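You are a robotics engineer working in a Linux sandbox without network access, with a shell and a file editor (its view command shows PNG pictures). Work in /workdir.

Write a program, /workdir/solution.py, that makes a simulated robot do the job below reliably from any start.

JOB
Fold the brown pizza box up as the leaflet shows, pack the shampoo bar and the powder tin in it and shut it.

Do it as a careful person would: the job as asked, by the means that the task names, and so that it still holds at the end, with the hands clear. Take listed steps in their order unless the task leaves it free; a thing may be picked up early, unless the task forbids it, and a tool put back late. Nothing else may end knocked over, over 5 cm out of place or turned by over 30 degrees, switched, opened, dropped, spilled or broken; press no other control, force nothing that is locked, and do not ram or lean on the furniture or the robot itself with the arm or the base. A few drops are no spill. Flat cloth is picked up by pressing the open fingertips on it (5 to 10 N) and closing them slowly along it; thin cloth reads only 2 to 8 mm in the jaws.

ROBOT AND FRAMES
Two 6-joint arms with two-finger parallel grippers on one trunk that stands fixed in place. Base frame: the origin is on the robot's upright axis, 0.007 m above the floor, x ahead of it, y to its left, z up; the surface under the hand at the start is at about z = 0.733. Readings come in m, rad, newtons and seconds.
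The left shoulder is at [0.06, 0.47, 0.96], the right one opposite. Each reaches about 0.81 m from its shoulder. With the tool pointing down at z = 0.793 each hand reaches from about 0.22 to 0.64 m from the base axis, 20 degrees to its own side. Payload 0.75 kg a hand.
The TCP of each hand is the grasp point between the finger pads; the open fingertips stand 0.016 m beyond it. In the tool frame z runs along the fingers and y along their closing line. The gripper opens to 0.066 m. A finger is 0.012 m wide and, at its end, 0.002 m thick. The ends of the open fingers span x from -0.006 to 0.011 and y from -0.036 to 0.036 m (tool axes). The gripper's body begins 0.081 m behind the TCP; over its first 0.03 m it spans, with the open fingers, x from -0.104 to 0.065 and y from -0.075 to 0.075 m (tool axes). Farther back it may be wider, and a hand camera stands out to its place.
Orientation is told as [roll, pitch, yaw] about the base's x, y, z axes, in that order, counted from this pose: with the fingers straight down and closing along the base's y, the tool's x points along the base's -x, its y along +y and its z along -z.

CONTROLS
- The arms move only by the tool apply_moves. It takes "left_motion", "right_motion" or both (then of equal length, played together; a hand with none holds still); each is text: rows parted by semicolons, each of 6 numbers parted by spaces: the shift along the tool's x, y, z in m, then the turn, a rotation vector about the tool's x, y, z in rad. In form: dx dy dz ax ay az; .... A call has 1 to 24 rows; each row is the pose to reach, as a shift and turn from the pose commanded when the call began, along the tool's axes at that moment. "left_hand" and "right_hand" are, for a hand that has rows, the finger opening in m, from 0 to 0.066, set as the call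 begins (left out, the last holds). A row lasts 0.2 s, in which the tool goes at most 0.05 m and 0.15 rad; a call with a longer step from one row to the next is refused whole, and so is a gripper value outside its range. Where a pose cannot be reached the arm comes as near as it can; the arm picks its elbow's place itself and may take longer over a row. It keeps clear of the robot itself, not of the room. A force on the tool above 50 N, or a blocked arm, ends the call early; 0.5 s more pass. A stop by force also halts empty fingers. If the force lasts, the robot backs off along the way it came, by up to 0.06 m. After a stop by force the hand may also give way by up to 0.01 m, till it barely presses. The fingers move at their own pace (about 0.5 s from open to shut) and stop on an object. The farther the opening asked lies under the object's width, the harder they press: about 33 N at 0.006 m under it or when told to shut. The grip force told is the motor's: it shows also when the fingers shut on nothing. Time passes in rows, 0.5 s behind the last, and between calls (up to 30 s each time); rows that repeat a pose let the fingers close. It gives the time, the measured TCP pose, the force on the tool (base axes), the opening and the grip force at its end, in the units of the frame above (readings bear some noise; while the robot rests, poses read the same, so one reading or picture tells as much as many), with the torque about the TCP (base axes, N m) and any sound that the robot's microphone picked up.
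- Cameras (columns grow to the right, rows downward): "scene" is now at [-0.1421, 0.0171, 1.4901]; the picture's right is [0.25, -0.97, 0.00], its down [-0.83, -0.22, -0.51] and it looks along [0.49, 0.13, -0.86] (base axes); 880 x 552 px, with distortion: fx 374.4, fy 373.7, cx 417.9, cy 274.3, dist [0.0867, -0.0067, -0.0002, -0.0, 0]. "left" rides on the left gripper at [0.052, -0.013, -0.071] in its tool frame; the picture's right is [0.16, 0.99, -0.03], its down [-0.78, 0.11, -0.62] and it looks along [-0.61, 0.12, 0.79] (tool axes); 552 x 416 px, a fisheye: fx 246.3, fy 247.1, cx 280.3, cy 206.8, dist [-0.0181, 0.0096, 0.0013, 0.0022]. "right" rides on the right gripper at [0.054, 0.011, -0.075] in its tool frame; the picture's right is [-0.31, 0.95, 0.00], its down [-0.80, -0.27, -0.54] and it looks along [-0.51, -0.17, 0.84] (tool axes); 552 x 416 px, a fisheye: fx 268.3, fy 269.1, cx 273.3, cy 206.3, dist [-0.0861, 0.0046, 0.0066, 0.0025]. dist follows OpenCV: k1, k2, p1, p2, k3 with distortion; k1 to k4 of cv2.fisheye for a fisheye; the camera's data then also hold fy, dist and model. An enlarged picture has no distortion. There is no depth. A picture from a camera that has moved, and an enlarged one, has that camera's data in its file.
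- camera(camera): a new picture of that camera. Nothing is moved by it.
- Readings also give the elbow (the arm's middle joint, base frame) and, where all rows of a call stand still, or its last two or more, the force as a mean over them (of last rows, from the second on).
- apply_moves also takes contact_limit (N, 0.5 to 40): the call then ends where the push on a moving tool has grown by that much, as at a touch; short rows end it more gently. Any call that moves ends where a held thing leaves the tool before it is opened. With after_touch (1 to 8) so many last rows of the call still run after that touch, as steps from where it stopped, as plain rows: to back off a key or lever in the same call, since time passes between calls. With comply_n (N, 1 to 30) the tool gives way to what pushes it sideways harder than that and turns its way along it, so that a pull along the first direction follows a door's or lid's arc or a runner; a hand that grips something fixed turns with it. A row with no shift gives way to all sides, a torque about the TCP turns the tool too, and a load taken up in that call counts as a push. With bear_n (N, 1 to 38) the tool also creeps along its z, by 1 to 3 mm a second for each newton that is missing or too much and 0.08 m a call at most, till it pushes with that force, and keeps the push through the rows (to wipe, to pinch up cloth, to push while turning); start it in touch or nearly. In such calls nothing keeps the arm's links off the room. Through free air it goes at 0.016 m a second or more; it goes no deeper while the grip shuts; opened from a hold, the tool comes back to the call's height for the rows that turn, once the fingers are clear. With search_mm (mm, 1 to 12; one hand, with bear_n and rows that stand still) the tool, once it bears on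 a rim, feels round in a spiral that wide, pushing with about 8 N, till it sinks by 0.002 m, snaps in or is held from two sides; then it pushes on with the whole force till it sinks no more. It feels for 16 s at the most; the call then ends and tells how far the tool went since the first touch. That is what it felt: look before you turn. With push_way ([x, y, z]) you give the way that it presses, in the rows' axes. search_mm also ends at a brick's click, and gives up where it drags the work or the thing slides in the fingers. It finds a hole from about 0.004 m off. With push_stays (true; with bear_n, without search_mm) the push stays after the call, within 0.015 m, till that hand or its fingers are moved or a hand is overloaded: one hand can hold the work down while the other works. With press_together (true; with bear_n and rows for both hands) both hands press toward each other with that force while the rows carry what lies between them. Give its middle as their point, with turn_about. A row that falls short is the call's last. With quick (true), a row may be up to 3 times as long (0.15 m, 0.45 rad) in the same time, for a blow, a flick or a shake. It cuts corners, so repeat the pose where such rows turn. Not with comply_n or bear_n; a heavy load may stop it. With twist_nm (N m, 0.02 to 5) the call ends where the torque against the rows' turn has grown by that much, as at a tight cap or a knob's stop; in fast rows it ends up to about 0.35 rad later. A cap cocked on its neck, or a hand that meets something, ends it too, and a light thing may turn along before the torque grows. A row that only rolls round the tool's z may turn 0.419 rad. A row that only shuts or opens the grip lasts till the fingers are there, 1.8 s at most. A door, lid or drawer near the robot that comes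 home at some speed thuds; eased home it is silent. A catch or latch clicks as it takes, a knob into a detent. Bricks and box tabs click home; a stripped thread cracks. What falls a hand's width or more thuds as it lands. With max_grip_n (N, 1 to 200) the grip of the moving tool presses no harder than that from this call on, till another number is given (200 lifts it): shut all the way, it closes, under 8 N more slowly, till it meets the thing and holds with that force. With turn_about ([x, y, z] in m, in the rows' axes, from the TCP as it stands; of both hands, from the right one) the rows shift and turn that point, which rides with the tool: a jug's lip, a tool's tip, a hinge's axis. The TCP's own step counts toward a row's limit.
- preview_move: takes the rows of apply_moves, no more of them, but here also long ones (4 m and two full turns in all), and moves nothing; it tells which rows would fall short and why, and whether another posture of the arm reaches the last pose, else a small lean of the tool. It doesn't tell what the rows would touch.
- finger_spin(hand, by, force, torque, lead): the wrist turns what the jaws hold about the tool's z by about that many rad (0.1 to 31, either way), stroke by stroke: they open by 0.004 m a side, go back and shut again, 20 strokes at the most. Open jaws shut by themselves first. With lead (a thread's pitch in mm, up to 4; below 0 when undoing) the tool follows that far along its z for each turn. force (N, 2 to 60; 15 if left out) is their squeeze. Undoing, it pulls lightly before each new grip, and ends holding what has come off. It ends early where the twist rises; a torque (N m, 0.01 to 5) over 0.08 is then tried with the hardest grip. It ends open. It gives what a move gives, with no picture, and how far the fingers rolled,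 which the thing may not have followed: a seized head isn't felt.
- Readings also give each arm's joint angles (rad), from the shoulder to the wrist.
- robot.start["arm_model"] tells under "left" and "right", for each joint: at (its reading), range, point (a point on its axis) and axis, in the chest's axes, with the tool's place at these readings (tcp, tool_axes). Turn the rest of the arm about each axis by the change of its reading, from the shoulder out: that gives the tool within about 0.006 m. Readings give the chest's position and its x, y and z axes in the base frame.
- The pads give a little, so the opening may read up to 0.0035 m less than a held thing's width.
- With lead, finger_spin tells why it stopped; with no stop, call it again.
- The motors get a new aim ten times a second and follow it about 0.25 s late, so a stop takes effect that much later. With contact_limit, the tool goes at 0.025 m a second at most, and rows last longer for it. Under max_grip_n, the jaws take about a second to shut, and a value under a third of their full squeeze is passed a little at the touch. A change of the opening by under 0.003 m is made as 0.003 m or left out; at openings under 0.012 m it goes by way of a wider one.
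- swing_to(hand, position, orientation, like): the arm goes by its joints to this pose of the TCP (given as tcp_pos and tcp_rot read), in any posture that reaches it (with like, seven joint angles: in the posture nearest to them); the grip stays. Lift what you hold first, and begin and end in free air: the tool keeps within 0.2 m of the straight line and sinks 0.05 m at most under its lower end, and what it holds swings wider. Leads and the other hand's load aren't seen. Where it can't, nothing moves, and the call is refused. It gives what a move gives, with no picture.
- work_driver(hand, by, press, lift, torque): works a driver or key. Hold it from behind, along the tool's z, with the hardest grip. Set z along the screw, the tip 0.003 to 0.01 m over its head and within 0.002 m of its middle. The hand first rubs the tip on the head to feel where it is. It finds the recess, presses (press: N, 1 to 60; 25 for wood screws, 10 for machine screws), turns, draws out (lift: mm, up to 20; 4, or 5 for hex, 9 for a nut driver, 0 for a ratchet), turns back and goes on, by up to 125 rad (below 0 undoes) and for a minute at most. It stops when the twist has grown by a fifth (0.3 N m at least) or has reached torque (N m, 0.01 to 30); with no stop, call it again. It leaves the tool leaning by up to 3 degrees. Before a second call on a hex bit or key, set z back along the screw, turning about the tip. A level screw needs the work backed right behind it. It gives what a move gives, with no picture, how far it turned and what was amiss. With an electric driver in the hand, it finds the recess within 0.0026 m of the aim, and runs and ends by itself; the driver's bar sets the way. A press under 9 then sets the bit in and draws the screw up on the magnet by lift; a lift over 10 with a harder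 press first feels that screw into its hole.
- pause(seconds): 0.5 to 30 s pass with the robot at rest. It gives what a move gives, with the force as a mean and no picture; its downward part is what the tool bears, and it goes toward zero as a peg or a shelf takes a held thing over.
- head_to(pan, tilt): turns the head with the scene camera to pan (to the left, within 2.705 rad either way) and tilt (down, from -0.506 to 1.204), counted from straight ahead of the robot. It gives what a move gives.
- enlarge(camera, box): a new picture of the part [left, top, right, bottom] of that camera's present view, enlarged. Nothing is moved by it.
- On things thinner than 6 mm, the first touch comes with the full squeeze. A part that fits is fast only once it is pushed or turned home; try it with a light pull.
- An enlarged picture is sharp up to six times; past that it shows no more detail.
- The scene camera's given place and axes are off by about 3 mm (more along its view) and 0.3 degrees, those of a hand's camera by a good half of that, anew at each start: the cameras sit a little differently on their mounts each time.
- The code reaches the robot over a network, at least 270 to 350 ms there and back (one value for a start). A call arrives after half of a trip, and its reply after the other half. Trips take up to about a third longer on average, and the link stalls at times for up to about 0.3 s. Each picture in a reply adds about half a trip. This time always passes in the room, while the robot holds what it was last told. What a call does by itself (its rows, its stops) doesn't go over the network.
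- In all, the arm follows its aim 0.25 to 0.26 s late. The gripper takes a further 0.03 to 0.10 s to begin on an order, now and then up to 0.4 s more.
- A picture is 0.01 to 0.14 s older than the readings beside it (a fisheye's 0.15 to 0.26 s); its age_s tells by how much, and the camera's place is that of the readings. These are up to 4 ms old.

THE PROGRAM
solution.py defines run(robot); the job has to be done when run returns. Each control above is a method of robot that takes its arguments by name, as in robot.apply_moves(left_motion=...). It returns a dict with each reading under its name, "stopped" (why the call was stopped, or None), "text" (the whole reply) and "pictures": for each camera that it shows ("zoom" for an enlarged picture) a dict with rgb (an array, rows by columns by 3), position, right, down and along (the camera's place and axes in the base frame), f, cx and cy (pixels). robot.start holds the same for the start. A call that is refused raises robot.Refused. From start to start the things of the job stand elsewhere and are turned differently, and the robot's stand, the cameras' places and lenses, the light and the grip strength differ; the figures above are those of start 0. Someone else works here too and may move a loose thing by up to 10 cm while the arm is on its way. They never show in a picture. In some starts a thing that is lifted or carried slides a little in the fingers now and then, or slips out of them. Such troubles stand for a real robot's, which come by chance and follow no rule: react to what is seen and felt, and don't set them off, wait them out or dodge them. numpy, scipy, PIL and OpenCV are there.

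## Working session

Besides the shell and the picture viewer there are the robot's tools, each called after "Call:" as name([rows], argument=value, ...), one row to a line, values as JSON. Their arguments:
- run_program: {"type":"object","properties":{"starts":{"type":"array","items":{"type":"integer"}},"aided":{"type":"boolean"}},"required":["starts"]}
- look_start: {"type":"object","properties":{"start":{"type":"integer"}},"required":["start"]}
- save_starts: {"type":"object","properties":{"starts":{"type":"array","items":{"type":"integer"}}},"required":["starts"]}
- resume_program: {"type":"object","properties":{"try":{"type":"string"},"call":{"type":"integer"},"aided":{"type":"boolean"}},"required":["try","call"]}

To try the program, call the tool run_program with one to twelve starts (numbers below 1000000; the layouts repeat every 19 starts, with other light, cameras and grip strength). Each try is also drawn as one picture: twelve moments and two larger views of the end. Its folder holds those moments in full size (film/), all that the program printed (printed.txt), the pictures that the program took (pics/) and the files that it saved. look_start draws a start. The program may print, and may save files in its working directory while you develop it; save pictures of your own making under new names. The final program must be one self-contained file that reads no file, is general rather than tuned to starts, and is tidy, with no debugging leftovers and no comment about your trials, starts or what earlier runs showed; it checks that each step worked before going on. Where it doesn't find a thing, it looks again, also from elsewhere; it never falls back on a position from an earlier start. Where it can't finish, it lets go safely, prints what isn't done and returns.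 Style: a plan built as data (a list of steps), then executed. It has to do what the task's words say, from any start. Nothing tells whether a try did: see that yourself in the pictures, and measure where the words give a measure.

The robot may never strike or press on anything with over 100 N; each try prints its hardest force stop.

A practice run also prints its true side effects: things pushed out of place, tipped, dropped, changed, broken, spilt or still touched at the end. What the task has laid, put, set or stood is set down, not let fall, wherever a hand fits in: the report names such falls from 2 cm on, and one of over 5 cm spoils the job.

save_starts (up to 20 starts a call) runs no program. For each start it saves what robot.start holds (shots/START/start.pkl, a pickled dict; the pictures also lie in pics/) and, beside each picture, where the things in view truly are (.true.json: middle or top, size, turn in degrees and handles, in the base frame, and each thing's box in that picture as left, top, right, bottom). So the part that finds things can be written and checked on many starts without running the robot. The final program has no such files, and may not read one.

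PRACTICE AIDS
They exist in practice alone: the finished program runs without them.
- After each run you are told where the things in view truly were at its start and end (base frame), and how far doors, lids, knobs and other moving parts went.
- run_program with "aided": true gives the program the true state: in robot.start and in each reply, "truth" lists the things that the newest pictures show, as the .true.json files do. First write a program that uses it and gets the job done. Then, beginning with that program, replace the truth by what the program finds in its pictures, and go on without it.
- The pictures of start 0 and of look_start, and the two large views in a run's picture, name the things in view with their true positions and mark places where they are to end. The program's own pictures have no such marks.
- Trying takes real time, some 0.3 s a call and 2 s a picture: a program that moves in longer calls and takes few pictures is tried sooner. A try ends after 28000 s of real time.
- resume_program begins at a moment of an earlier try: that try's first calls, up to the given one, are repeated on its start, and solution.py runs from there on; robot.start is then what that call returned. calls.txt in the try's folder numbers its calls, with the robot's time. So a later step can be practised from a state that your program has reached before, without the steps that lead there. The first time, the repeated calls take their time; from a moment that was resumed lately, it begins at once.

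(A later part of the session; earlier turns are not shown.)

```bash
cd /workdir && cat dev/lib0.py dev/lib1.py
```

```text
import numpy as np, cv2, pickle
from scipy.spatial.transform import Rotation as Rot, Slerp
np.set_printoptions(precision=4,suppress=True,linewidth=200)
R0=np.diag([-1.,1,-1])
def rv(v): return Rot.from_rotvec(np.asarray(v,float)).as_matrix()
def rlog(R): return Rot.from_matrix(R).as_rotvec()
def Rx(d): return rv([np.radians(d),0,0])
def Ry(d): return rv([0,np.radians(d),0])
def Rz(d): return rv([0,0,np.radians(d)])
def unit(v): v=np.asarray(v,float); return v/np.linalg.norm(v)
def frame(z,y):
    z=unit(z); y=unit(np.asarray(y,float)-z*np.dot(y,z)); return np.stack([np.cross(y,z),y,z],1)
H=('left','right')
class Bot:
    def __init__(s,robot):
        s.r=robot; s.last=robot.start; s.cmd={h:s.pose(h) for h in H}; s.T={}; s.note(robot.start)
    def note(s,r):
        for t in r.get('truth') or []: s.T[t['name'].replace('brown pizza ','').replace('box ','')]=t
    def pose(s,h): return np.array(s.last[h+'_tcp_pos']),Rot.from_euler('xyz',s.last[h+'_tcp_rot']).as_matrix()@R0
    def force(s,h): return np.array(s.last[h+'_contact_force'])
    def send(s,paths,grip={},**kw):
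        n=max(len(p) for p in paths.values())
        paths={h:list(p)+[p[-1]]*(n-len(p)) for h,p in paths.items()}
        for k in range(0,n,24):
            a=dict(kw)
            for h,p in paths.items():
                p0,Q=s.cmd[h]
                a[h+'_motion']=';'.join(' '.join('%.5f'%x for x in np.r_[Q.T@(q-p0),rlog(Q.T@R)]) for q,R in p[k:k+24])
                if h in grip and grip[h] is not None: a[h+'_hand']=grip[h]
            s.last=s.r.apply_moves(**a); s.note(s.last)
            for h,p in paths.items(): s.cmd[h]=p[k:k+24][-1]
            if s.last['stopped']:
                print('STOP',s.last['stopped'])
                for h in paths: s.cmd[h]=s.pose(h)
                return False
        return True
    def line(s,a,b,step=0.04,turn=0.14):
        w=rlog(a[1].T@b[1]); n=int(max(1,np.ceil(np.linalg.norm(b[0]-a[0])/step),np.ceil(np.linalg.norm(w)/turn)))
        return [(a[0]+(b[0]-a[0])*k/n,a[1]@rv(w*k/n)) for k in range(1,n+1)]
    def go(s,h,p=None,R=None,grip=None,step=0.04,turn=0.14,**kw):
        p=s.cmd[h][0] if p is None else np.array(p,float); R=s.cmd[h][1] if R is None else R
        return s.send({h:s.line(s.cmd[h],(p,R),step,turn)},{h:grip},**kw)
    def show(s,h,tag=''):
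        p,R=s.pose(h); print(tag,h,'t',s.last['time_s'],'pos',p,'err mm',((p-s.cmd[h][0])*1000).round(1),'deg',np.degrees(rlog(R@s.cmd[h][1].T)).round(1),'F',s.force(h),'w',s.last[h+'_gripper_width'])
    def cam(s,c):
        r=s.r.camera(camera=c); s.note(r); return r['pictures'][c]
    def zoom(s,pic,P,half=73,c='scene'):
        u,v=project(pic,np.array(P)[None])[0]; hh,w=pic['rgb'].shape[:2]; hv=half*hh/w
        u=np.clip(u,half,w-half);v=np.clip(v,hv,hh-hv)
        r=s.r.enlarge(camera=c,box=[int(u-half),int(v-hv),int(u+half),int(v+hv)]); s.note(r); return r['pictures']['zoom']
def project(m,P):
    D=P-m['position']; z=D@np.array(m['along']); x=D@np.array(m['right']); y=D@np.array(m['down'])
    if m.get('model')=='fisheye':
        r=np.hypot(x,y); t=np.arctan2(r,z); k=m['dist']; q=t*(1+k[0]*t**2+k[1]*t**4+k[2]*t**6+k[3]*t**8)/np.maximum(r,1e-9); x,y=x*q,y*q
    else:
        x,y=x/z,y/z
        if 'dist' in m:
            k=m['dist']; r=x*x+y*y; q=1+k[0]*r+k[1]*r*r+k[4]*r**3
            x,y=x*q+2*k[2]*x*y+k[3]*(r+2*x*x),y*q+k[2]*(r+2*y*y)+2*k[3]*x*y
    return np.stack([m['f']*x+m['cx'],m.get('fy',m['f'])*y+m['cy']],-1)
SG={'left':-1.,'right':1.}
SH={h:np.array([0.06,-0.47*SG[h],0.96]) for h in H}
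L1,L2,L3,A1=0.30585,0.3,0.1997,0.196
def rz(a): c,s=np.cos(a),np.sin(a); return np.array([[c,-s,0],[s,c,0],[0,0,1.]])
def ry(a): c,s=np.cos(a),np.sin(a); return np.array([[c,0,s],[0,1.,0],[-s,0,c]])
def fk(h,q,jac=False):
    s=SG[h]; A=rz(s*q[0]); e=SH[h]+L1*(A@ry(q[1]+A1))[:,2]; B=A@ry(q[1]+q[2]); w=e+L2*B[:,2]
    C=B@rz(s*q[3]); R=C@ry(q[4])@rz(s*q[5]); p=w+L3*R[:,2]
    if not jac: return p,R
    ax=np.array([s*A[:,2],A[:,1],A[:,1],s*B[:,2],C[:,1],s*R[:,2]]); at=np.array([SH[h],SH[h],e,w,w,w])
    return np.r_[np.cross(ax,p-at).T,ax.T]
def ik(h,p,R):
    s=SG[h]; w=p-L3*R[:,2]-SH[h]; a=np.arctan2(w[1],w[0]); d=np.linalg.norm(w)
    c=(d*d-L1*L1-L2*L2)/(2*L1*L2)
    if abs(c)>1: return None
    bend=np.arccos(c); up=np.arctan2(np.hypot(w[0],w[1]),w[2])-np.arctan2(L2*np.sin(bend),L1+L2*c)
    W=(rz(a)@ry(up+bend)).T@R
    return np.array([s*a,up-A1,bend+A1,s*np.arctan2(W[1,2],W[0,2]),np.arccos(np.clip(W[2,2],-1,1)),s*np.arctan2(W[2,1],-W[2,0])])
TIP=np.array([0.003,0,0.016])
FRIC=np.array([5.4,12.5,6.5,2,1.3,6])/1000; SAG=np.array([0,9,-4,0,6,0])/1000
KP=np.array([43,265,227,78,37,10.4])
_f=None
def print(*a):
    global _f
    _f=_f or open('log.txt','w'); _f.write(' '.join(str(x) for x in a)+'\n'); _f.flush()
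class Bot2(Bot):
    def __init__(s,robot,off):
        super().__init__(robot); s.off=off; s.F={h:np.zeros(3) for h in H}; s.q={h:None for h in H}; s.bias={h:np.zeros(6) for h in H}; s.aim={h:s.tip(h) for h in H}; s.sc=robot.start['pictures'].get('scene')
    def tip(s,h):
        p,R=s.pose(h); p,R=fk(h,ik(h,p,R)+s.off[h]); return p+R@TIP,R
    def play(s,paths,grip={},F={},**kw):
        out={}
        for h,path in paths.items():
            out[h]=[]; F0=s.F[h]; F1=np.array(F.get(h) if F.get(h) is not None else F0,float); s.F[h]=F1
            for k,(p,R) in enumerate(path):
                q=ik(h,p-R@TIP,R)
                if q is None: raise RuntimeError(f'unreachable {h} {p}')
                f=F0+(F1-F0)*(k+1)/len(path)
                q=q+fk(h,q,True).T@np.r_[f,np.cross(R@TIP,f)]/KP
                if s.q[h] is not None: s.bias[h]=np.clip(s.bias[h]+4*(q-s.q[h]),-FRIC,FRIC)
                s.q[h]=q
                out[h].append(fk(h,q-s.off[h]-SAG+s.bias[h]))
            s.aim[h]=path[-1]
        ok=s.send(out,grip,**kw)
        t=[l for l in s.last['text'].split('\n') if not l.startswith(('stops so far','left_','right_','time_s','chest','head pan','left joints','right joints'))]
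        if t: print(t)
        return ok
    def mv(s,h,p=None,R=None,grip=None,step=0.03,turn=0.1,F=None,n=1,**kw):
        p=s.aim[h][0] if p is None else np.array(p,float); R=s.aim[h][1] if R is None else R
        step=min(step,np.linalg.norm(p-s.aim[h][0])/n+1e-9); path=s.line(s.aim[h],(p,R),step,turn); path+=[path[-1]]*(n-len(path))
        return s.play({h:path},{h:grip},{h:F},**kw)
    def sync(s,h,g=1.0):
        a=ik(h,*s.cmd[h]); s.cmd[h]=fk(h,a+g*(ik(h,*s.pose(h))-SAG+s.bias[h]-a))
    def setbox(s):
        t=s.T['box']; s.B=Rz(t['yaw']-180); s.c=np.array(t['centre'])-[0,0,0.0015]
    def P(s,x,y,z): return s.c+s.B@np.array([x,y,z])/1000
    def loc(s,p): return (s.B.T@(p-s.c)*1000).round(1)
    def st(s,h,tag='',keys=()):
        t=s.T['box']
        print(tag,h[0],'aim',s.loc(s.aim[h][0]),'tip',s.loc(s.tip(h)[0]),'F',(s.B.T@s.force(h)).round(0),'box',s.loc(np.array(t['centre'])).round(0),t['yaw'],t['tilt'],'w',round(s.last[h+'_gripper_width']*1000,1),s.last[h+'_gripper_force'],[s.T[k]['now'] for k in keys if k in s.T])
def tool(lx,ly,yaw):
    """lean toward +x by lx, toward +y by ly; yaw of the closing line from y"""
    return Rx(-ly)@Ry(lx)@Rz(yaw)@R0
OFF4={'left':np.array([-18.7,0.2,-1.3,47.7,15.2,-40.3])/1000,'right':np.array([11,13.3,-15.6,-44.4,19.7,-17.1])/1000}
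```

```bash
cd /workdir && cat dev/lib2.py
```

```text
ALL=('left side','right side','left front ear','right front ear','left back ear','right back ear','front wall','wall top','inner wall','back wall','lid','left lid wing','right lid wing','lid flap')
DZ={'right':-1.3,'left':0}
def pinch(b,h,o,u,L,sign,K,N=16,F=30,top=50,gap=5):
    """o: crease point (box mm), u outward"""
    o=np.array([*o,DZ[h]]);u=np.array([*u,0.]);n=np.array([0,0,1.])
    def inner(x,z,lean,w):
        l=np.radians(lean); d=np.cos(l)*u-np.sin(l)*n
        return b.P(*(o+x*u+z*n+d*w/2)),b.B@frame(-np.cos(l)*n-np.sin(l)*u,sign*d)
    w0=min(66,L+gap+6)
    b.mv(h,*inner(-gap-2,80,3,w0),grip=w0/1000); b.sync(h)
    b.mv(h,*inner(-gap-2,12,3,w0)); b.sync(h);b.mv(h,*inner(-gap-2,3,3,w0),step=.003)
    b.mv(h,F=(0,0,-F),n=4)
    b.mv(h,*inner(-gap-2,3,3,L+gap+2),grip=0.0,max_grip_n=N,n=5); b.st(h,'close',K)
    for seg in np.arange(1,top+1,1.).reshape(-1,5):
        path=[]
        for a in np.radians(seg):
            dx,dz=gap+L*np.cos(a),L*np.sin(a)-3
            path.append(inner(-gap,3,-np.degrees(np.arctan2(dz,dx)),np.hypot(dx,dz)))
        b.play({h:path},{h:0.0},max_grip_n=N); b.st(h,seg[-1],K)
    lean=-np.degrees(np.arctan2(dz,dx))
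    b.mv(h,*inner(-gap,3,lean,66),F=(0,0,0),n=3,grip=.066,max_grip_n=200)
    b.mv(h,*inner(-gap,60,0,66)); b.st(h,'up',K)
def clamp(b,h,o,u,sign,K,angles,r=20):
    o=np.array([*o,DZ[h]+1.5]);u=np.array([*u,0.]);n=np.array([0,0,1.])
    def at(a,r,x=0):
        a=np.radians(a);d=np.cos(a)*u+np.sin(a)*n
        return b.P(*(o+r*d+x*u)),b.B@frame(-d,sign*(np.sin(a)*u-np.cos(a)*n))
    b.mv(h,*at(90,70,20),grip=.066);b.mv(h,*at(90,r*.7,20))
    b.mv(h,*at(90,r,0),grip=0.0,n=6); b.st(h,'clamped',K); a0=90
    for a in angles:
        b.mv(h,*at(a0,r),grip=0.0,n=4)
        b.play({h:[at(x,r) for x in np.linspace(a0,a,8)]}); b.st(h,a,K)
        a0=a-18
        b.mv(h,*at(a0,r),grip=.04,n=3); b.st(h,'let go',K); b.setbox()
    b.mv(h,*at(90,90),grip=.066); b.st(h,'up',K)

def drag(b,h,at,d,yaw=0,R=None):
    R=b.B@(tool(0,0,90) if R is None else R)
    b.mv(h,b.P(*at,80),R,grip=.066); b.sync(h); b.mv(h,b.P(*at,12)); b.mv(h,b.P(*at,3+DZ[h]),F=(0,0,-8),n=5)
    b.mv(h,b.aim[h][0]+[*d,0],Rz(yaw)@R,step=.008,turn=.03); b.mv(h,b.aim[h][0]+[0,0,.004],F=(0,0,0),n=3); b.mv(h,b.aim[h][0]+[0,0,.07]); b.st(h,'dragged'); b.setbox()

REC=[]
_send=Bot.send
def send(s,paths,grip={},**kw):
    ok=_send(s,paths,grip,**kw)
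    for h in paths: REC.append((h,ik(h,*s.cmd[h]),ik(h,*s.pose(h)),s.force(h),np.array(s.last[h+'_moment'])))
    pickle.dump(REC,open('rec.pkl','wb'))
    return ok
Bot.send=send
def swing(b,h,p,R,grip=None):
    q=ik(h,p-R@TIP,R); b.q[h]=q; b.bias[h]=np.zeros(6); b.F[h]=np.zeros(3); b.aim[h]=(np.array(p),R); q=q-b.off[h]-SAG; b.cmd[h]=fk(h,q)
    b.last=b.r.swing_to(hand=h,position=list(b.cmd[h][0]),orientation=list(Rot.from_matrix(b.cmd[h][1]@R0).as_euler('xyz')),like=list(np.insert(q,2,0))); b.note(b.last)
    b.cmd[h]=b.pose(h); anchor(b,h,grip)
def ratchet(b,h,o,u,L,sign,k,goal,gap=4):
    o=np.array([*o,DZ[h]]);u=np.array([*u,0.]);n=np.array([0,0,1.]);K=[k]
    def inner(x,z,lean,w):
        l=np.radians(lean); d=np.cos(l)*u-np.sin(l)*n
        return b.P(*(o+x*u+z*n+d*w/2)),b.B@frame(-np.cos(l)*n-np.sin(l)*u,sign*d)
    swing(b,h,*inner(-gap-2,70,3,60))
    for i in range(6):
        b.setbox(); a0=b.T[k]['now']; w=gap+L*np.cos(np.radians(a0)); w0=max(20,min(66,w+8)); l0=3 if a0<20 else 0
        N,F=(16,28) if a0<4 else (12,18) if a0<20 else (10,10)
        b.mv(h,*inner(-gap-2,12,l0,w0),grip=w0/1000,max_grip_n=200,n=2); b.mv(h,*inner(-gap-2,3,l0,w0),step=.003)
        b.mv(h,F=(0,0,-F),n=3)
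        b.mv(h,*inner(-gap-2,3,l0,w+2 if a0<55 else 5),grip=0.0,max_grip_n=N,n=6); b.st(h,'close',K)
        w=b.last[h+'_gripper_width']*1000
        if w<12: break
        top=25 if a0<4 else 45
        for seg in np.array_split(np.arange(0,top+1,1.5),1 if a0<4 else 3):
            b.play({h:[inner(-gap,3,l0-a,w) for a in seg]}); b.st(h,seg[-1],K)
        b.mv(h,*inner(-gap,4,l0-top+12,w),F=(0,0,0),n=4)
        b.mv(h,*inner(-gap,15,0,min(66,w+8)),grip=min(66,w+8)/1000,max_grip_n=200,n=4); b.st(h,'up',K)
    b.mv(h,*inner(-1.5,4,0,3),F=(0,0,-2),grip=0.0,max_grip_n=200,n=4); b.st(h,'shut',K)
    for top in goal:
        b.mv(h,*inner(-1.5,5,0,3),grip=0.0,n=4)
        b.mv(h,*inner(-1.5,5,-top,3),turn=.04); b.st(h,top,K)
        b.mv(h,*inner(-1.5,5,0,3),F=(0,0,0),turn=.06); b.mv(h,*inner(-15,8,0,30),grip=.03,n=3); b.st(h,'let go',K); b.setbox()
    b.mv(h,*inner(-15,75,0,30)); b.st(h,'done',K)
def over(b,h,o,u,L,sign,k,D=40):
    b.setbox()
    o=np.array([*o,DZ[h]]);u=np.array([*u,0.]);n=np.array([0,0,1.]);K=[k]
    def inner(x,z,lean,w):
        l=np.radians(lean); d=np.cos(l)*u-np.sin(l)*n
        return b.P(*(o+x*u+z*n+d*w/2)),b.B@frame(-np.cos(l)*n-np.sin(l)*u,sign*d)
    swing(b,h,*inner(-35,70,0,66))
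    b.mv(h,*inner(-35,12,0,66),grip=.066,max_grip_n=200,n=4); b.mv(h,*inner(-D,3,-3,66),F=(0,0,-20),n=5)
    for a,l in ((75,3),(85,8),(97,16),(108,25),(118,33),(128,41),(138,47),(148,48),(158,48),(168,48),(178,48)):
        c,s=np.cos(np.radians(a)),np.sin(np.radians(a));C,S=np.cos(np.radians(l)),np.sin(np.radians(l))
        x,z=D+L*c+1.5*s,L*s-1.5-1.5*c
        w=max(x*C+z*S-.087*(z*C-x*S),(D*s+1.5*c+1.5)/(s*C-c*S))
        if not b.mv(h,*inner(-D,3,-l,w),grip=max(0,w-2.5)/1000,n=4): break
        b.st(h,(a,round(w,1)),K)
    side(b,'left',b.P(60,0,30))
    b.mv(h,*inner(-D,3,-45,66),F=(0,0,-3),grip=.066,n=4); b.mv(h,*inner(-25,12,0,66)); b.mv(h,*inner(-25,70,0,66)); b.st(h,'up',K)
def watch(b,h,at,dist=.16,az=None,el=40):
    d=at-SH[h]; az=np.arctan2(d[1],d[0]) if az is None else np.radians(az); el=np.radians(el)
    z=np.array([np.cos(az)*np.cos(el),np.sin(az)*np.cos(el),-np.sin(el)])
    R=frame(z,np.cross([0,0,1.],z))@Ry(35)
    swing(b,h,at-dist*z+R@[-.05,0,.087],R)
def side(b,h,at,half=70):
    p,R=b.pose(h); t,Q=b.tip(h); at=p+R@TIP+R@Q.T@(at-t)
    c={'left':([.052,-.013,-.071],[.16,.99,-.03],[-.78,.11,-.62],[-.61,.12,.79]),'right':([.054,.011,-.075],[-.31,.95,0],[-.8,-.27,-.54],[-.51,-.17,.84])}[h]
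    b.zoom(b.cam(h) if h not in CAMS else dict(CAMS[h][0],**{k:(p if k=='position' else 0)+R@v for k,v in CAMS[h][1].items()}),at,half,h)
CAMS={}
def ratchet(b,h,o,u,L,sign,k,goal,gap=4,cycles=7):
    o=np.array([*o,DZ[h]]);u=np.array([*u,0.]);n=np.array([0,0,1.]);K=[k] if isinstance(k,str) else k
    def inner(x,z,lean,w):
        l=np.radians(lean); d=np.cos(l)*u-np.sin(l)*n
        return b.P(*(o+x*u+z*n+d*w/2)),b.B@frame(-np.cos(l)*n-np.sin(l)*u,sign*d)
    ok=False
    for i in range(cycles):
        b.setbox(); a0=sum(b.T[x]['now'] for x in K); w=gap+L*np.cos(np.radians(a0)); w0=max(20,min(66,w+8)); l0=3 if a0<4 else 0
        if not ok: swing(b,h,*inner(-gap-2,60,l0,w0))
        N,F=(16,26) if a0<4 else (12,16) if a0<20 else (10,10) if a0<30 else (200,8)
        b.mv(h,*inner(-gap-2,12,l0,w0),grip=w0/1000,max_grip_n=200,n=2)
        b.mv(h,*inner(-gap-2,3,l0,w0),step=.003)
        b.mv(h,F=(0,0,-F),n=3)
        b.mv(h,*inner(-gap-2,3,l0,w+2 if a0<30 else w/2),grip=0.0,max_grip_n=min(N,16),n=6); b.st(h,'close',K)
        w=b.last[h+'_gripper_width']*1000
        if w<12: break
        top=25 if a0<4 else 45
        ok=b.play({h:[inner(-gap,3,l0-a,w) for a in np.linspace(0,top,24)]}); b.st(h,top,K)
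        w0=min(66,w+10)
        ok&=b.play({h:[inner(-gap,3+k*.5,l0-top+k*3,w0) for k in range(4)]},{h:w0/1000},{h:(0,0,0)},max_grip_n=200)
        ok&=b.mv(h,*inner(-gap,15 if ok and i<cycles-1 else 60,0,w0),n=4); b.st(h,'up',K)
    if not goal: return
    b.setbox()
    b.mv(h,*inner(-1.5,4,0,3),F=(0,0,-5),grip=0.0,max_grip_n=200,n=4); b.st(h,'shut',K)
    b.mv(h,*inner(-3,4,-goal,3),turn=.05); b.st(h,goal,K)
    b.mv(h,*inner(-1.5,5,5,3),F=(0,0,0),turn=.08); b.mv(h,*inner(-15,8,0,40),grip=.04,n=3)
    b.mv(h,*inner(-15,75,0,40)); b.st(h,'done',ALL[:6]); b.setbox()
def hold(b,h,at,R,F=22):
    swing(b,h,b.P(*at,70),b.B@R); b.mv(h,b.P(*at,12),grip=.066); b.mv(h,b.P(*at,6+DZ[h]),n=2); b.mv(h,F=(0,0,-F),n=5); b.st(h,'hold')
def release(b,h,up=.07):
    b.mv(h,F=(0,0,0),n=4); b.mv(h,b.aim[h][0]+[0,0,up])
def ear(b,h,sx,sy,R,top=140,r=36):
    k=('left' if sx>0 else 'right'); a=np.radians(b.T[k+' side']['now']); K=[k+' side',k+(' front' if sy>0 else ' back')+' ear']
    up=np.array([sx*np.cos(a),0,np.sin(a)]); n=np.array([-sx*np.sin(a),0,np.cos(a)]); d=np.array([0,sy,0.])
    def at(e,z=0):
        e=np.radians(e); return b.P(*(np.array([sx*81.5,sy*73.3,1.5+z])+up*26+r*(d*np.cos(e)+n*np.sin(e))-11*(n*np.cos(e)-d*np.sin(e)))),b.B@R
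    swing(b,h,*at(-25,45)); b.mv(h,grip=0.0,n=3); b.mv(h,*at(-25))
    b.play({h:[at(e) for e in np.linspace(-25,90,16)]}); b.st(h,90,K)
    b.play({h:[at(e) for e in np.linspace(90,top,8)]}); b.st(h,top,K)
    b.play({h:[at(e) for e in np.linspace(top,70,6)]+[at(70,25),at(70,50)]}); b.st(h,'ear',K); b.setbox()

def ear(b,h,sx,sy,yaw,top=128,r=38):
    k=('left' if sx>0 else 'right'); K=[k+' side',k+(' front' if sy>0 else ' back')+' ear']
    n=np.array([-sx,0,0.]); d=np.array([0,sy,0.])
    def at(e,z=14,x=0):
        a=np.radians(e); return b.P(*(np.array([sx*(81.5+x),sy*73.3,z])+r*(d*np.cos(a)+n*np.sin(a)))),b.B@tool(0,0,yaw+sx*sy*e)
    swing(b,h,*at(0,75,10)); b.mv(h,*at(0,70,10),grip=0.05,n=2); b.st(h,'hover');b.mv(h,*at(0,14,10)); b.mv(h,*at(0),grip=0,max_grip_n=12,n=6); b.st(h,0,K)
    for a in (0,30,60,90):
        b.play({h:[at(e,14+min(e,30)/15) for e in np.linspace(a,a+30 if a<90 else top,8)]}); b.st(h,a+30,K); print(b.last[h+'_moment'])
    b.play({h:[at(e,16) for e in np.linspace(top,75,9)]})
    b.mv(h,grip=.025,max_grip_n=200,n=2); b.mv(h,*at(75,85)); b.st(h,'ear',K); b.setbox()

def anchor(b,h,grip=None):
    p,R=b.aim[h]; a,Q=fk(h,ik(h,p-R@TIP,R)-np.array([1,1,-1,1,1,1])*FRIC*2.5)
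    b.play({h:[(a+Q@TIP,Q)]*2+[(p,R)]*3},{h:grip}); c=b.cmd[h][0]; b.sync(h); print('anchor',h[0],b.last['time_s'],((b.cmd[h][0]-c)*1000).round(1))
def chain(f,T,s=36,out=1.5):
    a=np.radians([f,f+T/2,f+T]); L=np.array([48,6.8,s])
    return 76.6+L@np.cos(a)+out*np.sin(a[2]),1.5+L@np.sin(a)-out*np.cos(a[2])
STATES={}
_play=Bot2.play
def play(s,*a,**k):
    ok=_play(s,*a,**k); STATES[s.last['time_s']]=pickle.dumps({k:getattr(s,k) for k in('cmd','F','q','bias','aim','B','c','T')}); pickle.dump(STATES,open('state.pkl','wb')); return ok
Bot2.play=play
def begin(robot):
    b=Bot2(robot,OFF4); b.__dict__.update(pickle.loads(STATE) if STATE else {}); b.sc=b.cam('scene')
    if not STATE: b.setbox()
    return b
def lean(az,l,spin=0):
    """hand body displaced toward azimuth az by l degrees; spin 0: fisheye on the lower side"""
    return Rz(az)@Ry(l)@Rz(spin+180)@R0
HINGE={'back wall':(None,(0,-76.6),(0,-1)),'lid':('back wall',(0,-124.6),(0,-1)),'lid flap':('lid',(0,-267.7),(0,-1)),'left lid wing':('lid',(77,0),(1,0)),'right lid wing':('lid',(-77,0),(-1,0))}
def place(n,A):
    if n is None: return np.eye(3),np.array([0,0,1.5])
    par,o,u=HINGE[n]; R,t=place(par,A); o=np.array([*o,0.]); Q=rv(np.cross([*u,0],[0,0,1.])*np.radians(A.get(n,0)))
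    return R@Q,t+R@(o-Q@o)
def grasp(b,n,A,g,a,sign):
    R,t=place(n,A); return b.P(*(R@[*g,0]+t)),b.B@R@frame([-a[0],-a[1],0],[0,0,sign])
def angles(b): return {k:b.T[k]['now'] for k in HINGE if k in b.T}
```

```bash
cd /workdir && for e in 9 10 12 14 15 17 18 20; do echo "#--- e$e"; cat dev/e$e.py; done
```

```text
#--- e9
def run(robot):
    b=Bot2(robot,OFF4); b.setbox(); P=b.P; h='right'
    swing(b,'left',np.array([.3,.3,.98]),R0)
    swing(b,h,P(0,0,80),b.B@tool(0,0,90))
    drag(b,h,(0,0),(.05,-.02),5)
    ratchet(b,h,(81.5,0),(1,0),48.1,-1,'left side',48)
    ratchet(b,h,(-81.5,0),(-1,0),48.1,1,'right side',48)
    swing(b,h,P(0,-100,90),b.B@tool(0,0,90))
    hold(b,'left',(0,162),tool(0,0,-90)@Ry(-36))
    for sx,sy in((1,-1),(-1,-1),(-1,1),(1,1)): ear(b,h,sx,sy,tool(-6,-12,-90))
    b.zoom(b.sc,P(0,0,30),110)
    release(b,'left')
    swing(b,h,P(0,-100,150),b.B@tool(0,0,90))
    b.zoom(b.sc,P(0,0,30),110)
#--- e10
def run(robot):
    b=Bot2(robot,OFF4); b.sc=b.cam('scene'); b.setbox(); P=b.P; h='right'; K=['left side']
    at=lambda x,z,l:(P(81.5+x,0,z),b.B@tool(-l,0,90))
    swing(b,h,*at(8,75,0)); print(b.last['text'][:200]); b.mv(h,*at(8,70,0),grip=.05,n=3); b.st(h,'hover');b.mv(h,*at(8,10,0)); b.st(h,'down')
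    for wait in (0,30,90):
        b.mv(h,*at(0,10,0),grip=0,n=5)
        b.mv(h,*at(-5.5,8,40),turn=.05); b.st(h,'bent',K)
        for _ in range(wait//30): robot.pause(seconds=30)
        b.mv(h,*at(0,10,0)); b.mv(h,grip=.05,n=4); b.st(h,wait,K); b.setbox()
    b.mv(h,*at(8,75,0))
    swing(b,h,P(0,-100,90),b.B@tool(0,0,90))
    hold(b,'left',(0,160),tool(0,36,-90))
    ear(b,h,1,-1,90)
    b.zoom(b.sc,P(0,0,30),110)
    ear(b,h,1,1,-90)
    release(b,'left')
    swing(b,h,P(0,-100,150),b.B@tool(0,0,90))
    b.zoom(b.sc,P(0,0,30),110)
#--- e12
def run(robot):
    b=begin(robot); P=b.P; h='right'; l='left'; K=ALL[:4]+ALL[6:9]
    hold(b,h,(0,-5),tool(0,-22,90),15); b.setbox()
    def low(y,z,w,lean=42):
        R=tool(0,lean,0); return P(*(np.array([-10,y,z])-R[:,1]*w/2)),b.B@R
    w=34
    swing(b,l,*low(190,50,w),grip=w/1000)
    b.mv(l,*low(190,8,w)); b.mv(l,*low(186,1,w),F=(0,0,-2),n=3); b.mv(l,*low(166,1,w),step=.004); b.st(l,'under',K)
    b.mv(l,*low(*chain(15,18,32,3),w),F=(0,0,0),step=.006); b.st(l,15,K)
    for f,T,s in((28,22,30),(45,22,26),(65,22,25),(80,22,26),(90,25,27),(90,45,28),(90,60,29),(90,75,30),(90,90,30),(90,105,30)):
        b.mv(l,*low(*chain(f,T,s),w,50),step=.008); b.st(l,(f,T),K)
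        if T in(25,60,90,105): b.zoom(b.sc,P(0,50,40),73)
#--- e14
def run(robot):
    b=begin(robot); P=b.P; h='right'; l='left'; K=ALL[:4]+ALL[6:9]
    def low(y,z,lean=42): return P(-25,y,z),b.B@tool(-10,lean,0)
    swing(b,l,*low(165,90),grip=0.0)
    b.mv(l,*low(150,55))
    for f,T,s in((45,20,26),(65,22,25),(80,22,26),(90,25,27),(90,45,28),(90,60,29),(90,75,30),(90,90,30),(90,105,30),(90,118,30)):
        a=np.radians(f+T)
        b.mv(l,*low(*chain(f,T,s),50 if T<50 else 40),step=.008,F=b.B@[0,-np.sin(a),np.cos(a)]*(1.5 if T<30 else 3)); b.st(l,(f,T),K)
        if T in(25,60,90,118): b.zoom(b.sc,P(0,50,40),73)
#--- e15
def run(robot):
    b=begin(robot); P=b.P; h='right'; l='left'; K=ALL[:4]+ALL[6:9]; b.setbox()
    def low(y,z,lean=42): return P(-25,y,z),b.B@tool(-10,lean,0)
    b.mv(l,*low(42,51,40),F=(0,0,-3),n=3); b.st(l,'ease',K)
    at=lambda sx,x,z:(P(sx*(81.5+x),-35,z),b.B@tool(0,-25,-90))
    b.mv(h,grip=.05,F=(0,0,0),n=4); b.st(h,'open',K); b.mv(h,*at(1,5,75))
    b.mv(h,*at(-1,5,75)); b.mv(h,*at(-1,5,14)); b.mv(h,*at(-1,0,14),grip=0,max_grip_n=20,n=7); b.mv(h,F=(0,0,-8),max_grip_n=200,grip=0,n=3); b.st(h,'gripped',K)
    for z in (54,57,60):
        b.mv(l,*low(42,z,40),F=(0,0,-2),n=3); b.st(l,z,K)
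    for f,T,s in((90,90,30),(90,105,30),(90,118,30),(90,130,30)):
        a=np.radians(f+T)
        b.mv(l,*low(*chain(f,T,s),32),step=.008,F=b.B@[0,-np.sin(a),np.cos(a)]*3); b.st(l,(f,T),K)
        if T in(105,130): b.zoom(b.sc,P(0,50,40),73)
    b.mv(h,grip=.05,F=(0,0,0),n=4); b.st(h,'open',K); b.mv(h,*at(-1,5,75)); b.st(h,'up',K)
#--- e17
def run(robot):
    b=begin(robot); P=b.P; h='right'; l='left'; K=ALL[:4]+ALL[6:9]; b.setbox()
    def low(y,z): return P(-55,y,z),lean(122,40,0)
    b.mv(l,P(-25,44,54),F=(0,0,-2),n=3)
    b.mv(l,*low(44,53),F=(0,0,-3),n=3); b.st(l,'ease',K)
    at=lambda sx,x,z:(P(sx*(81.5+x),-40,z),b.B@tool(0,-25,-90))
    b.mv(h,grip=.05,F=(0,0,0),n=4); b.st(h,'open',K); b.mv(h,*at(1,5,75))
    b.mv(h,*at(-1,5,75)); b.mv(h,*at(-1,5,14)); b.mv(h,*at(-1,0,14),grip=0,max_grip_n=20,n=7); b.mv(h,F=(0,0,-8),max_grip_n=200,grip=0,n=3); b.st(h,'gripped',K)
    b.mv(l,*low(44,59),F=(0,0,-2),n=3); b.st(l,'lift',K)
    b.mv(l,*low(44,46),F=(0,0,-3),n=5); b.st(l,'press',K)
    b.mv(h,grip=.05,F=(0,0,0),n=4); b.mv(h,*at(-1,5,75)); b.st(h,'up',K); b.setbox()
    at=lambda y,z,l=0:(P(45,y,z),b.B@tool(10,l,0))
    b.mv(h,P(45,-40,80)); swing(b,h,*at(10,80,-10),grip=.04); b.mv(h,*at(65,68)); b.st(h,'over',K)
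    b.mv(h,*at(65,30),step=.008); b.st(h,'down',K)
    b.mv(l,b.aim[l][0]+[0,0,.03],F=(0,0,0),step=.01);b.mv(l,b.aim[l][0]+[-.05,.12,.04]); b.st(l,'off',K)
    b.mv(h,*at(68,22),grip=.026,n=4); b.st(h,'in',K)
    b.zoom(b.sc,P(0,50,40),73)
    b.mv(h,*at(71,16),grip=.018,n=4); b.st(h,'in',K)
    b.mv(h,*at(73,14),grip=.0,max_grip_n=15,n=6); b.st(h,'shut',K)
    b.mv(h,*at(73,14),grip=.0,max_grip_n=200,n=4); b.st(h,'shut',K)
    b.mv(h,*at(71,14),grip=.02,n=4); b.st(h,'open',K)
    b.zoom(b.sc,P(0,50,40),73)
#--- e18
def run(robot):
    b=begin(robot); P=b.P; h='right'; l='left'; K=ALL[:4]+ALL[6:9]; b.setbox()
    at=lambda y,z,l=0:(P(45,y,z),b.B@tool(10,l,0))
    b.mv(h,*at(66,14),grip=.03,n=4); b.st(h,'open',K)
    b.mv(h,*at(66,7),grip=.03,F=(0,0,-3),n=4); b.st(h,'low',K)
    for i in range(3):
        b.mv(h,*at(70,7),grip=.0,F=(0,0,0),max_grip_n=200,n=4); b.st(h,'shut',K)
        b.mv(h,*at(72,8),grip=.0,n=4); b.st(h,'shut',K)
        w=b.last['right_gripper_width']
        b.mv(h,*at(72,7),grip=w+.004,n=4); b.st(h,'open',K)
    b.zoom(b.sc,P(0,50,40),73)
#--- e20
def run(robot):
    b=begin(robot); P=b.P; h='right'; l='left'; K=ALL[:2]+ALL[6:9]; b.setbox()
    at=lambda y,z,l=0:(P(45,y,z),b.B@tool(10,l,0))
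    for N in (10,200):
        b.mv(h,*at(73,26),grip=.016,n=3); b.mv(h,grip=0,max_grip_n=N,n=5); b.st(h,'shut',K)
        b.mv(h,*at(73,16),F=(0,0,-min(N,22)*1.2),n=6); b.st(h,N,K); print({k:v for k,v in b.last.items() if not k.startswith(('left','right','text','truth','pict','chest'))})
    b.mv(h,grip=.04,F=(0,0,0),max_grip_n=200,n=3); b.mv(h,*at(73,75)); b.st(h,'up',K); b.setbox(); K=ALL[4:6]+ALL[9:11]
    at=lambda y,z,l=0:(P(0,y,z),b.B@tool(0,l,-90))
    b.mv(h,P(0,-60,90))
    swing(b,h,*at(-120,75,-15),grip=.066); b.mv(h,*at(-120,9,-15)); b.mv(h,*at(-86,9,-15),step=.008); b.mv(h,*at(-86,2,-15),F=(0,0,-15),n=4); b.st(h,'pin',K); b.setbox()
    o=np.array([0,-76.6,1.5]); r=np.array([-20,78,25])-o
    def tip(a,d=0): return P(*(o+Rx(a)@(r+[0,d,0]))),lean(115,45+a/5)
    swing(b,l,tip(0,25)[0]+[0,0,.04],tip(0)[1],grip=0.); b.mv(l,*tip(0,15)); b.mv(l,*tip(0),F=b.B@[0,-4,-1],n=4); b.st(l,'touch',K)
    def both(a0,a1):
        A=np.linspace(a0,a1,int(abs(a1-a0)/3)+1)
        b.play({l:[tip(a) for a in A],h:[at(-86,2+a/30,-min(42,15+a*.6)) for a in A]},F={l:b.B@Rx(a1)@[0,-4,0]}); b.st(l,a1,K)
    for a in(0,18,36,54): both(a,a+18)
    b.zoom(b.sc,P(0,-60,60),120)
    both(72,36); both(36,0)
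    b.mv(l,*tip(0,25),F=(0,0,0),n=3); b.mv(h,F=(0,0,0),n=3); b.mv(h,*at(-86,8,-20),grip=0,n=4); b.mv(h,*at(-86,90,-10)); b.st(h,'off',K)
    b.zoom(b.sc,P(0,-100,60),120)
```

```bash
cd /workdir && for e in 21 22 23 24 25; do echo "#--- e$e"; cat dev/e$e.py; done; cat dev/dry.py
```

```text
#--- e21
def run(robot):
    b=begin(robot); P=b.P; h='right'; l='left'; b.setbox(); K=ALL[4:6]+ALL[9:11]
    at=lambda y,z,l=0:(P(0,y,z),b.B@tool(0,l,-90))
    o=np.array([0,-76.6,1.5]); r=np.array([-10,78,25])-o
    def tip(a,d=0): return P(*(o+Rx(a)@(r+[0,d,0]))),lean(115,45+a/5)
    swing(b,l,tip(0,25)[0]+[0,0,.04],tip(0)[1],grip=0.); b.mv(l,*tip(0,15)); b.mv(l,*tip(0,4),n=3)
    swing(b,h,*at(-120,75,-15),grip=.066); b.mv(h,*at(-120,9,-15)); b.mv(h,*at(-84,9,-10),step=.008); b.mv(h,*at(-84,2,-10),F=(0,0,-15),n=4); b.st(h,'pin',K); b.setbox()
    b.mv(l,*tip(0,3),F=b.B@[0,-4,0],n=4); b.st(l,'touch',K)
    def both(a0,a1):
        A=np.linspace(a0,a1,int(abs(a1-a0)/3)+1)
        b.play({l:[tip(a,3) for a in A],h:[at(-84,2+a/30,-min(42,10+a*.6)) for a in A]},F={l:b.B@Rx(a1)@[0,-4,0]}); b.st(l,a1,K)
    for a in(0,18,36,54): both(a,a+18)
    b.zoom(b.sc,P(0,-60,60),120)
    b.mv(h,*at(-82,8,-42),F=(0,0,0),n=4)
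    for a0,a1 in((72,48),(48,24),(24,0)):
        A=np.linspace(a0,a1,9)
        b.play({l:[tip(a,3) for a in A],h:[at(-76-a/12,8,-a*42/72) for a in A]},F={l:b.B@Rx(a1)@[0,-1.5,0]}); b.st(l,a1,K)
    b.mv(h,*at(-76,90,0)); b.mv(l,*tip(0,25),F=(0,0,0),n=3); b.st(h,'off',K)
    b.zoom(b.sc,P(0,-100,60),120)
#--- e22
def run(robot):
    b=begin(robot); P=b.P; h='right'; l='left'; b.setbox(); K=ALL[4:6]+ALL[9:]
    b.mv(l,b.aim[l][0]+[0,0,.04]); b.mv(h,b.aim[h][0]+[0,-.1,.1]); b.setbox()
    at=lambda z:(P(-81.5,35,z),b.B@tool(0,35,-90))
    swing(b,l,*at(75),grip=.04); b.mv(l,*at(30)); b.mv(l,grip=0,n=4); b.st(l,'held',K)
    b.B=np.eye(3); b.c[:2]=.37,-.12; b.mv(l,*at(30),step=.008,turn=.03); b.mv(l,F=(0,0,-8),n=3); b.st(l,'moved',K); b.setbox()
    for n,g,a in(('right lid wing',(-104,-228),(-.17,-.98)),('left lid wing',(104,-228),(.3,-.95)),('lid flap',(-15,-286),(-.3,-.95))):
        b.setbox(); A=angles(b); b0=A['back wall']; g=np.array(g); a=np.array(a)
        G=lambda bw,w,out=0:grasp(b,n,dict(A,**{'back wall':bw,n:w}),g+a*out,a,1)
        R=G(max(b0,38),0)[1]
        swing(b,h,G(b0,0,50)[0]+[0,0,.04],R,grip=.05); b.mv(h,G(b0,0,50)[0]); b.mv(h,G(b0,0)[0],step=.015); b.mv(h,*G(max(b0,38),0),grip=0,max_grip_n=15,n=7); b.st(h,n,K)
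        up=90 if 'wing' in n else 55
        b.play({h:[G(x,0) for x in np.linspace(max(b0,38),up,12)]}); b.st(h,'up',K)
        b.play({h:[G(up,x) for x in np.linspace(0,118,22)]}); b.st(h,'bent',K)
        b.zoom(b.sc,P(0,-100,110),120)
        b.play({h:[G(up+(52-up)*x,118-58*x) for x in np.linspace(0,1,14)]}); b.st(h,'back',K)
        b.mv(h,grip=.03,max_grip_n=200,n=3); b.mv(h,*G(52,60,90)); b.st(h,'off',K)
    b.zoom(b.sc,P(0,-100,110),120)
#--- e23
def run(robot):
    b=begin(robot); P=b.P; h='right'; l='left'; b.setbox(); K=ALL[9:]
    b.cmd[h]=b.pose(h); swing(b,h,P(30,-330,200),tool(0,-50,-90))
    b.mv(l,b.aim[l][0]+[-.02,.05,0],F=(0,0,0),step=.008); b.mv(l,grip=.04,n=3); b.mv(l,b.aim[l][0]+[0,0,.06]); b.setbox()
    for c,az,xy in(((.433,.139),73,(32,-18)),((.422,.228),90,(-30,14))):
        p=np.array([*c,.755]); swing(b,l,p+[0,0,.07],lean(az,25),grip=.066); b.mv(l,p,step=.015); b.mv(l,grip=0,max_grip_n=15,n=6); b.mv(l,p+[0,0,.07]); b.st(l,'got')
        b.mv(l,P(*xy,80),lean(90,25)); b.mv(l,P(*xy,10),step=.015); b.mv(l,F=(0,0,-2),n=2); b.mv(l,grip=.058,max_grip_n=200,n=3); b.st(l,'put'); b.mv(l,P(*xy,80)); b.setbox()
    at=lambda z:(P(-81.5,35,z),b.B@tool(0,35,-90))
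    swing(b,l,*at(75),grip=.03); b.mv(l,*at(32)); b.mv(l,grip=0,F=(0,0,-6),n=4); b.st(l,'held',K); b.setbox()
    b.zoom(b.sc,P(0,-50,50),120)
    def lidf(t):
        bw=min(t,88); R,o=place('lid',{'back wall':bw,'lid':t-bw}); return b.B@R,P(*o)
    def fork(t,w,tau):
        R,o=lidf(t); g=np.interp(t,[0,60,118,150],[70,70,22,-10]); Q=lidf(max(t,60))[0]
        y=np.array([np.cos(np.radians(tau)),0,np.sin(np.radians(tau))]); a=np.cos(np.radians(g))*np.array([y[2],0,-y[0]])+[0,-np.sin(np.radians(g)),0]
        return o+R@[0,-.2677,0]+Q@(np.array([45,32,-1.5-5.5*np.sin(np.radians(g))])+y*w/2)/1000,Q@frame(-a,y)
    p,R=fork(20,50,0); swing(b,h,p+[0,-.04,.05],R,grip=.05); b.mv(h,p+[0,-.04,0]); b.mv(h,p)
    for t0,t1 in((20,60),(60,90),(90,118)):
        b.play({h:[fork(t,50,np.interp(t,[60,118],[0,12])) for t in np.linspace(t0,t1,12)]}); b.st(h,t1,K)
    b.zoom(b.sc,P(0,-50,80),120)
    b.mv(l,grip=.03,F=(0,0,0),n=3); b.mv(l,*at(70)); b.st(l,'off',K); b.setbox()
    def wing(t,w):
        R,o=lidf(t); w=np.radians(w); return o+R@np.array([-77-22*np.cos(w)-3,-215,22*np.sin(w)])/1000,lean(150,45)
    p,R=wing(118,60); b.mv(l,P(-130,35,90),grip=0.); swing(b,l,p+[-.03,0,0],R); b.mv(l,p+[-.006,0,0],n=3); b.st(l,'near',K)
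    b.play({l:[wing(118,50+50*x) for x in np.linspace(0,1,10)],h:[fork(118,50-12*x,12+26*x) for x in np.linspace(0,1,10)]},{h:.038},{l:b.B@[2,0,0],h:b.B@[-2,0,0]}); b.st(l,'squeeze',K); b.st(h)
    b.zoom(b.sc,P(0,-30,80),100)
    for t0,t1 in((118,128),(128,138),(138,152)):
        T=np.linspace(t0,t1,6); b.play({l:[wing(t,100) for t in T],h:[fork(t,38,38) for t in T]}); b.st(l,t1,K)
    b.zoom(b.sc,P(0,0,60),100)
    b.mv(l,b.aim[l][0]+[-.04,0,.01],F=(0,0,0)); b.st(l,'off',K)
#--- e24
def run(robot):
    b=begin(robot); P=b.P; h='right'; l='left'; b.setbox(); K=ALL[9:]
    at=lambda z,y=66:(P(0,y,z),b.B@tool(0,50,-90))
    swing(b,l,*at(80),grip=.066); b.mv(l,*at(51),step=.01); b.mv(l,F=(0,0,-12),n=4); b.st(l,'held',K)
    b.c[:2]=.37,-.13; b.mv(l,*at(51),step=.008); b.mv(l,F=(0,0,-18),n=3); b.st(l,'moved',K); b.setbox()
    def lidf(t):
        bw=min(t,90); R,o=place('lid',{'back wall':bw,'lid':t-bw}); return b.B@R,P(*o)
    def fork(t,w,tau,x=45):
        R,o=lidf(t); g=np.interp(t,[0,60,118,150],[70,70,22,-10]); Q=lidf(max(t,60))[0]
        y=np.array([np.cos(np.radians(tau)),0,np.sin(np.radians(tau))]); a=np.cos(np.radians(g))*np.array([y[2],0,-y[0]])+[0,-np.sin(np.radians(g)),0]
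        return o+R@[0,-.2677,0]+Q@(np.array([x,np.interp(t,[60,130],[32,55]),-1.5-5.5*abs(np.sin(np.radians(g)))])+y*w/2)/1000,Q@frame(-a,y)
    p,R=fork(20,50,0); swing(b,h,p+[0,-.04,.05],R,grip=.05); b.mv(h,p+[0,-.04,0]); b.mv(h,p)
    for t0,t1 in((20,90),(90,118),(118,136)):
        b.play({h:[fork(t,50,np.interp(t,[60,118],[0,12])) for t in np.linspace(t0,t1,14)]}); b.st(h,t1,K)
    b.mv(h,F=(0,0,-4),n=3); b.st(h,'press',K)
    b.zoom(b.sc,P(0,-50,80),120)
    b.mv(l,F=(0,0,0),n=3); b.mv(l,*at(62)); b.mv(l,*at(70,110)); b.st(l,'off',K); b.setbox()
    def wing(t,w):
        R,o=lidf(t); w=np.radians(w); return o+R@np.array([-77-22*np.cos(w)-3,-213,22*np.sin(w)])/1000,lean(150,45)
    p,R=wing(134,60); b.mv(l,P(-130,100,100),grip=0.); swing(b,l,p+[-.035,0,0],R); b.mv(l,p+[-.004,0,0],n=3); b.st(l,'near',K)
    for x0 in(0,.5):
        X=np.linspace(x0,x0+.5,6)
        b.play({l:[wing(134-11*min(1,1.5*x),55+45*x) for x in X],h:[fork(134-11*min(1,1.5*x),50-12*x,12+26*x) for x in X]},{h:.044-.012*x0},{l:b.B@[2,0,0],h:b.B@[-2,0.5,-1]}); b.st(l,'squeeze',K); b.st(h)
    b.zoom(b.sc,P(0,-30,80),100)
    for t0,t1 in((123,130),(130,138),(138,152)):
        T=np.linspace(t0,t1,6); b.play({l:[wing(t,100) for t in T],h:[fork(t,38,38) for t in T]}); b.st(l,t1,K)
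    b.zoom(b.sc,P(0,0,60),100)
    b.mv(l,b.aim[l][0]+[-.04,0,.01],F=(0,0,0)); b.st(l,'off',K)
#--- e25
def run(robot):
    b=begin(robot); P=b.P; h='right'; l='left'; b.setbox(); K=ALL[9:]
    def lidf(t):
        bw=min(t,90); R,o=place('lid',{'back wall':bw,'lid':t-bw}); return b.B@R,P(*o)
    def fork(t,w,tau,x=45):
        R,o=lidf(t); g=np.interp(t,[0,60,118,150],[70,70,22,-10]); Q=lidf(max(t,60))[0]
        y=np.array([np.cos(np.radians(tau)),0,np.sin(np.radians(tau))]); a=np.cos(np.radians(g))*np.array([y[2],0,-y[0]])+[0,-np.sin(np.radians(g)),0]
        return o+R@[0,-.2677,0]+Q@(np.array([x,np.interp(t,[60,130],[32,55]),-1.5-5.5*abs(np.sin(np.radians(g)))])+y*w/2)/1000,Q@frame(-a,y)
    n='right lid wing'
    def wing(t,w,out=0):
        be=np.radians(np.interp(t,[123,143],[40,28])); a=np.array([-np.sin(be),-np.cos(be)])
        return grasp(b,n,{'back wall':90,'lid':t-90,n:w},np.array([-101,-228])+a*out,a,1)
    p,R=wing(136,54,50); b.mv(l,P(-60,140,120),grip=.03); swing(b,l,p+[0,.03,.01],R); b.mv(l,p); b.mv(l,*wing(136,54),step=.01); b.st(l,'near',K)
    b.mv(l,grip=0,n=4); b.st(l,'grip',K)
    T=np.linspace(136,123,6); b.play({l:[wing(t,56) for t in T],h:[fork(t,50,12) for t in T]},F={h:(0,0,0)}); b.st(l,'lift',K)
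    for x0 in(0,.5):
        X=np.linspace(x0,x0+.5,6)
        b.play({l:[wing(123,56+40*x) for x in X],h:[fork(123,50-12*x,12+26*x) for x in X]},{h:.044-.012*x0},{l:b.B@[1+2*x0,0,0],h:b.B@[-1-2*x0,0,0]}); b.st(l,'squeeze',K); b.st(h)
    b.zoom(b.sc,P(0,-30,80),100)
    for t0,t1 in((123,130),(130,136),(136,143)):
        T=np.linspace(t0,t1,6); b.play({l:[wing(t,96) for t in T],h:[fork(t,38,38) for t in T]}); b.st(l,t1,K)
    b.zoom(b.sc,P(0,0,60),100)
    b.mv(h,b.aim[h][0]+[.015,-.03,.03],F=(0,0,0)); b.st(h,'off',K)
import sys,builtins,os
sys.path.insert(0,'/workdir'); os.makedirs('/tmp/dry',exist_ok=True)
G={}; exec(open('/workdir/solution.py').read(),G); globals().update({k:v for k,v in G.items() if k not in('print','__builtins__')}); os.chdir('/tmp/dry')
LO=np.array([-3.054,-1.815,.035,-3.054,-1.83,-3.054]);HI=np.array([3.054,1.2217,3.106,3.054,2.199,3.054])
BOX=np.array([[[-33,-78,-112],[33,78,-81]],[[38,-26,-88],[66,26,-60]],[[-104,-22,-150],[-40,22,-105]],[[-33,-40,-200],[33,40,-112]]])/1000
g=np.stack(np.meshgrid(*[np.linspace(0,1,5)]*3),-1).reshape(-1,3); PTS=np.concatenate([a+(c-a)*g for a,c in BOX])
class Fake:
    def __init__(s):
        st=pickle.loads(STATE); s.c=dict(st['cmd']); s.T=list(st['T'].values()); s.w={h:.066 for h in H}; s.n=0
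        if os.environ.get('C'): v=eval(os.environ['C']); st['T']['box']['centre'][:2]=v[:2]; st['T']['box']['yaw']=180+v[2]
        s.pic=pickle.load(open('/workdir/shots/4/start.pkl','rb'))['pictures']; s.start=s.out()
    def out(s):
        r=dict(stopped=None,text='time_s',time_s=s.n,truth=s.T,pictures=dict(s.pic,zoom=s.pic['scene'])); s.n+=1
        for h in H:
            p,R=fk(h,ik(h,*s.c[h])+SAG); r.update({h+'_tcp_pos':p,h+'_tcp_rot':Rot.from_matrix(R@R0).as_euler('xyz'),h+'_contact_force':[0,0,0],h+'_moment':[0,0,0],h+'_gripper_width':s.w[h],h+'_gripper_force':0})
        return r
    def check(s,h):
        p,R=s.c[h]; q=ik(h,p,R); X=PTS@R.T+p; o=s.c[H[h=='left']]; Y=(X-o[0])@o[1]
        m=dict(joint=min((q-LO).min(),(HI-q).min())/10,table=X[:,2].min()-.745,plate=np.maximum(X[:,0]-.175,X[:,2]-.833).min(),hand=min(np.linalg.norm(np.maximum(0,np.maximum(a-Y,Y-c)),axis=1).min() for a,c in BOX))
        bad={k:round(v,3) for k,v in m.items() if v<.012}
        if bad and getattr(s,'said',None)!=s.n: s.said=s.n; print('call',s.n,h,bad,q.round(2))
    def apply_moves(s,**k):
        for h in H:
            if h+'_hand' in k: s.w[h]=k[h+'_hand']
            if h+'_motion' in k:
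                p,R=s.c[h]
                for r in k[h+'_motion'].split(';'):
                    r=np.array(r.split(),float); n=(p+R@r[:3],R@rv(r[3:]))
                    if np.linalg.norm(n[0]-s.c[h][0])>.05 or np.linalg.norm(rlog(n[1].T@s.c[h][1]))>.15: print('call',s.n,'LONG ROW')
                    s.c[h]=n; s.check(h)
        return s.out()
    def swing_to(s,hand,position,orientation,like): s.c[hand]=(np.array(position),Rot.from_euler('xyz',orientation).as_matrix()@R0); s.check(hand); return s.out()
    def __getattr__(s,n):
        if n=='said': raise AttributeError
        return lambda **k:s.out()
run(Fake()); print('dry ok')
```

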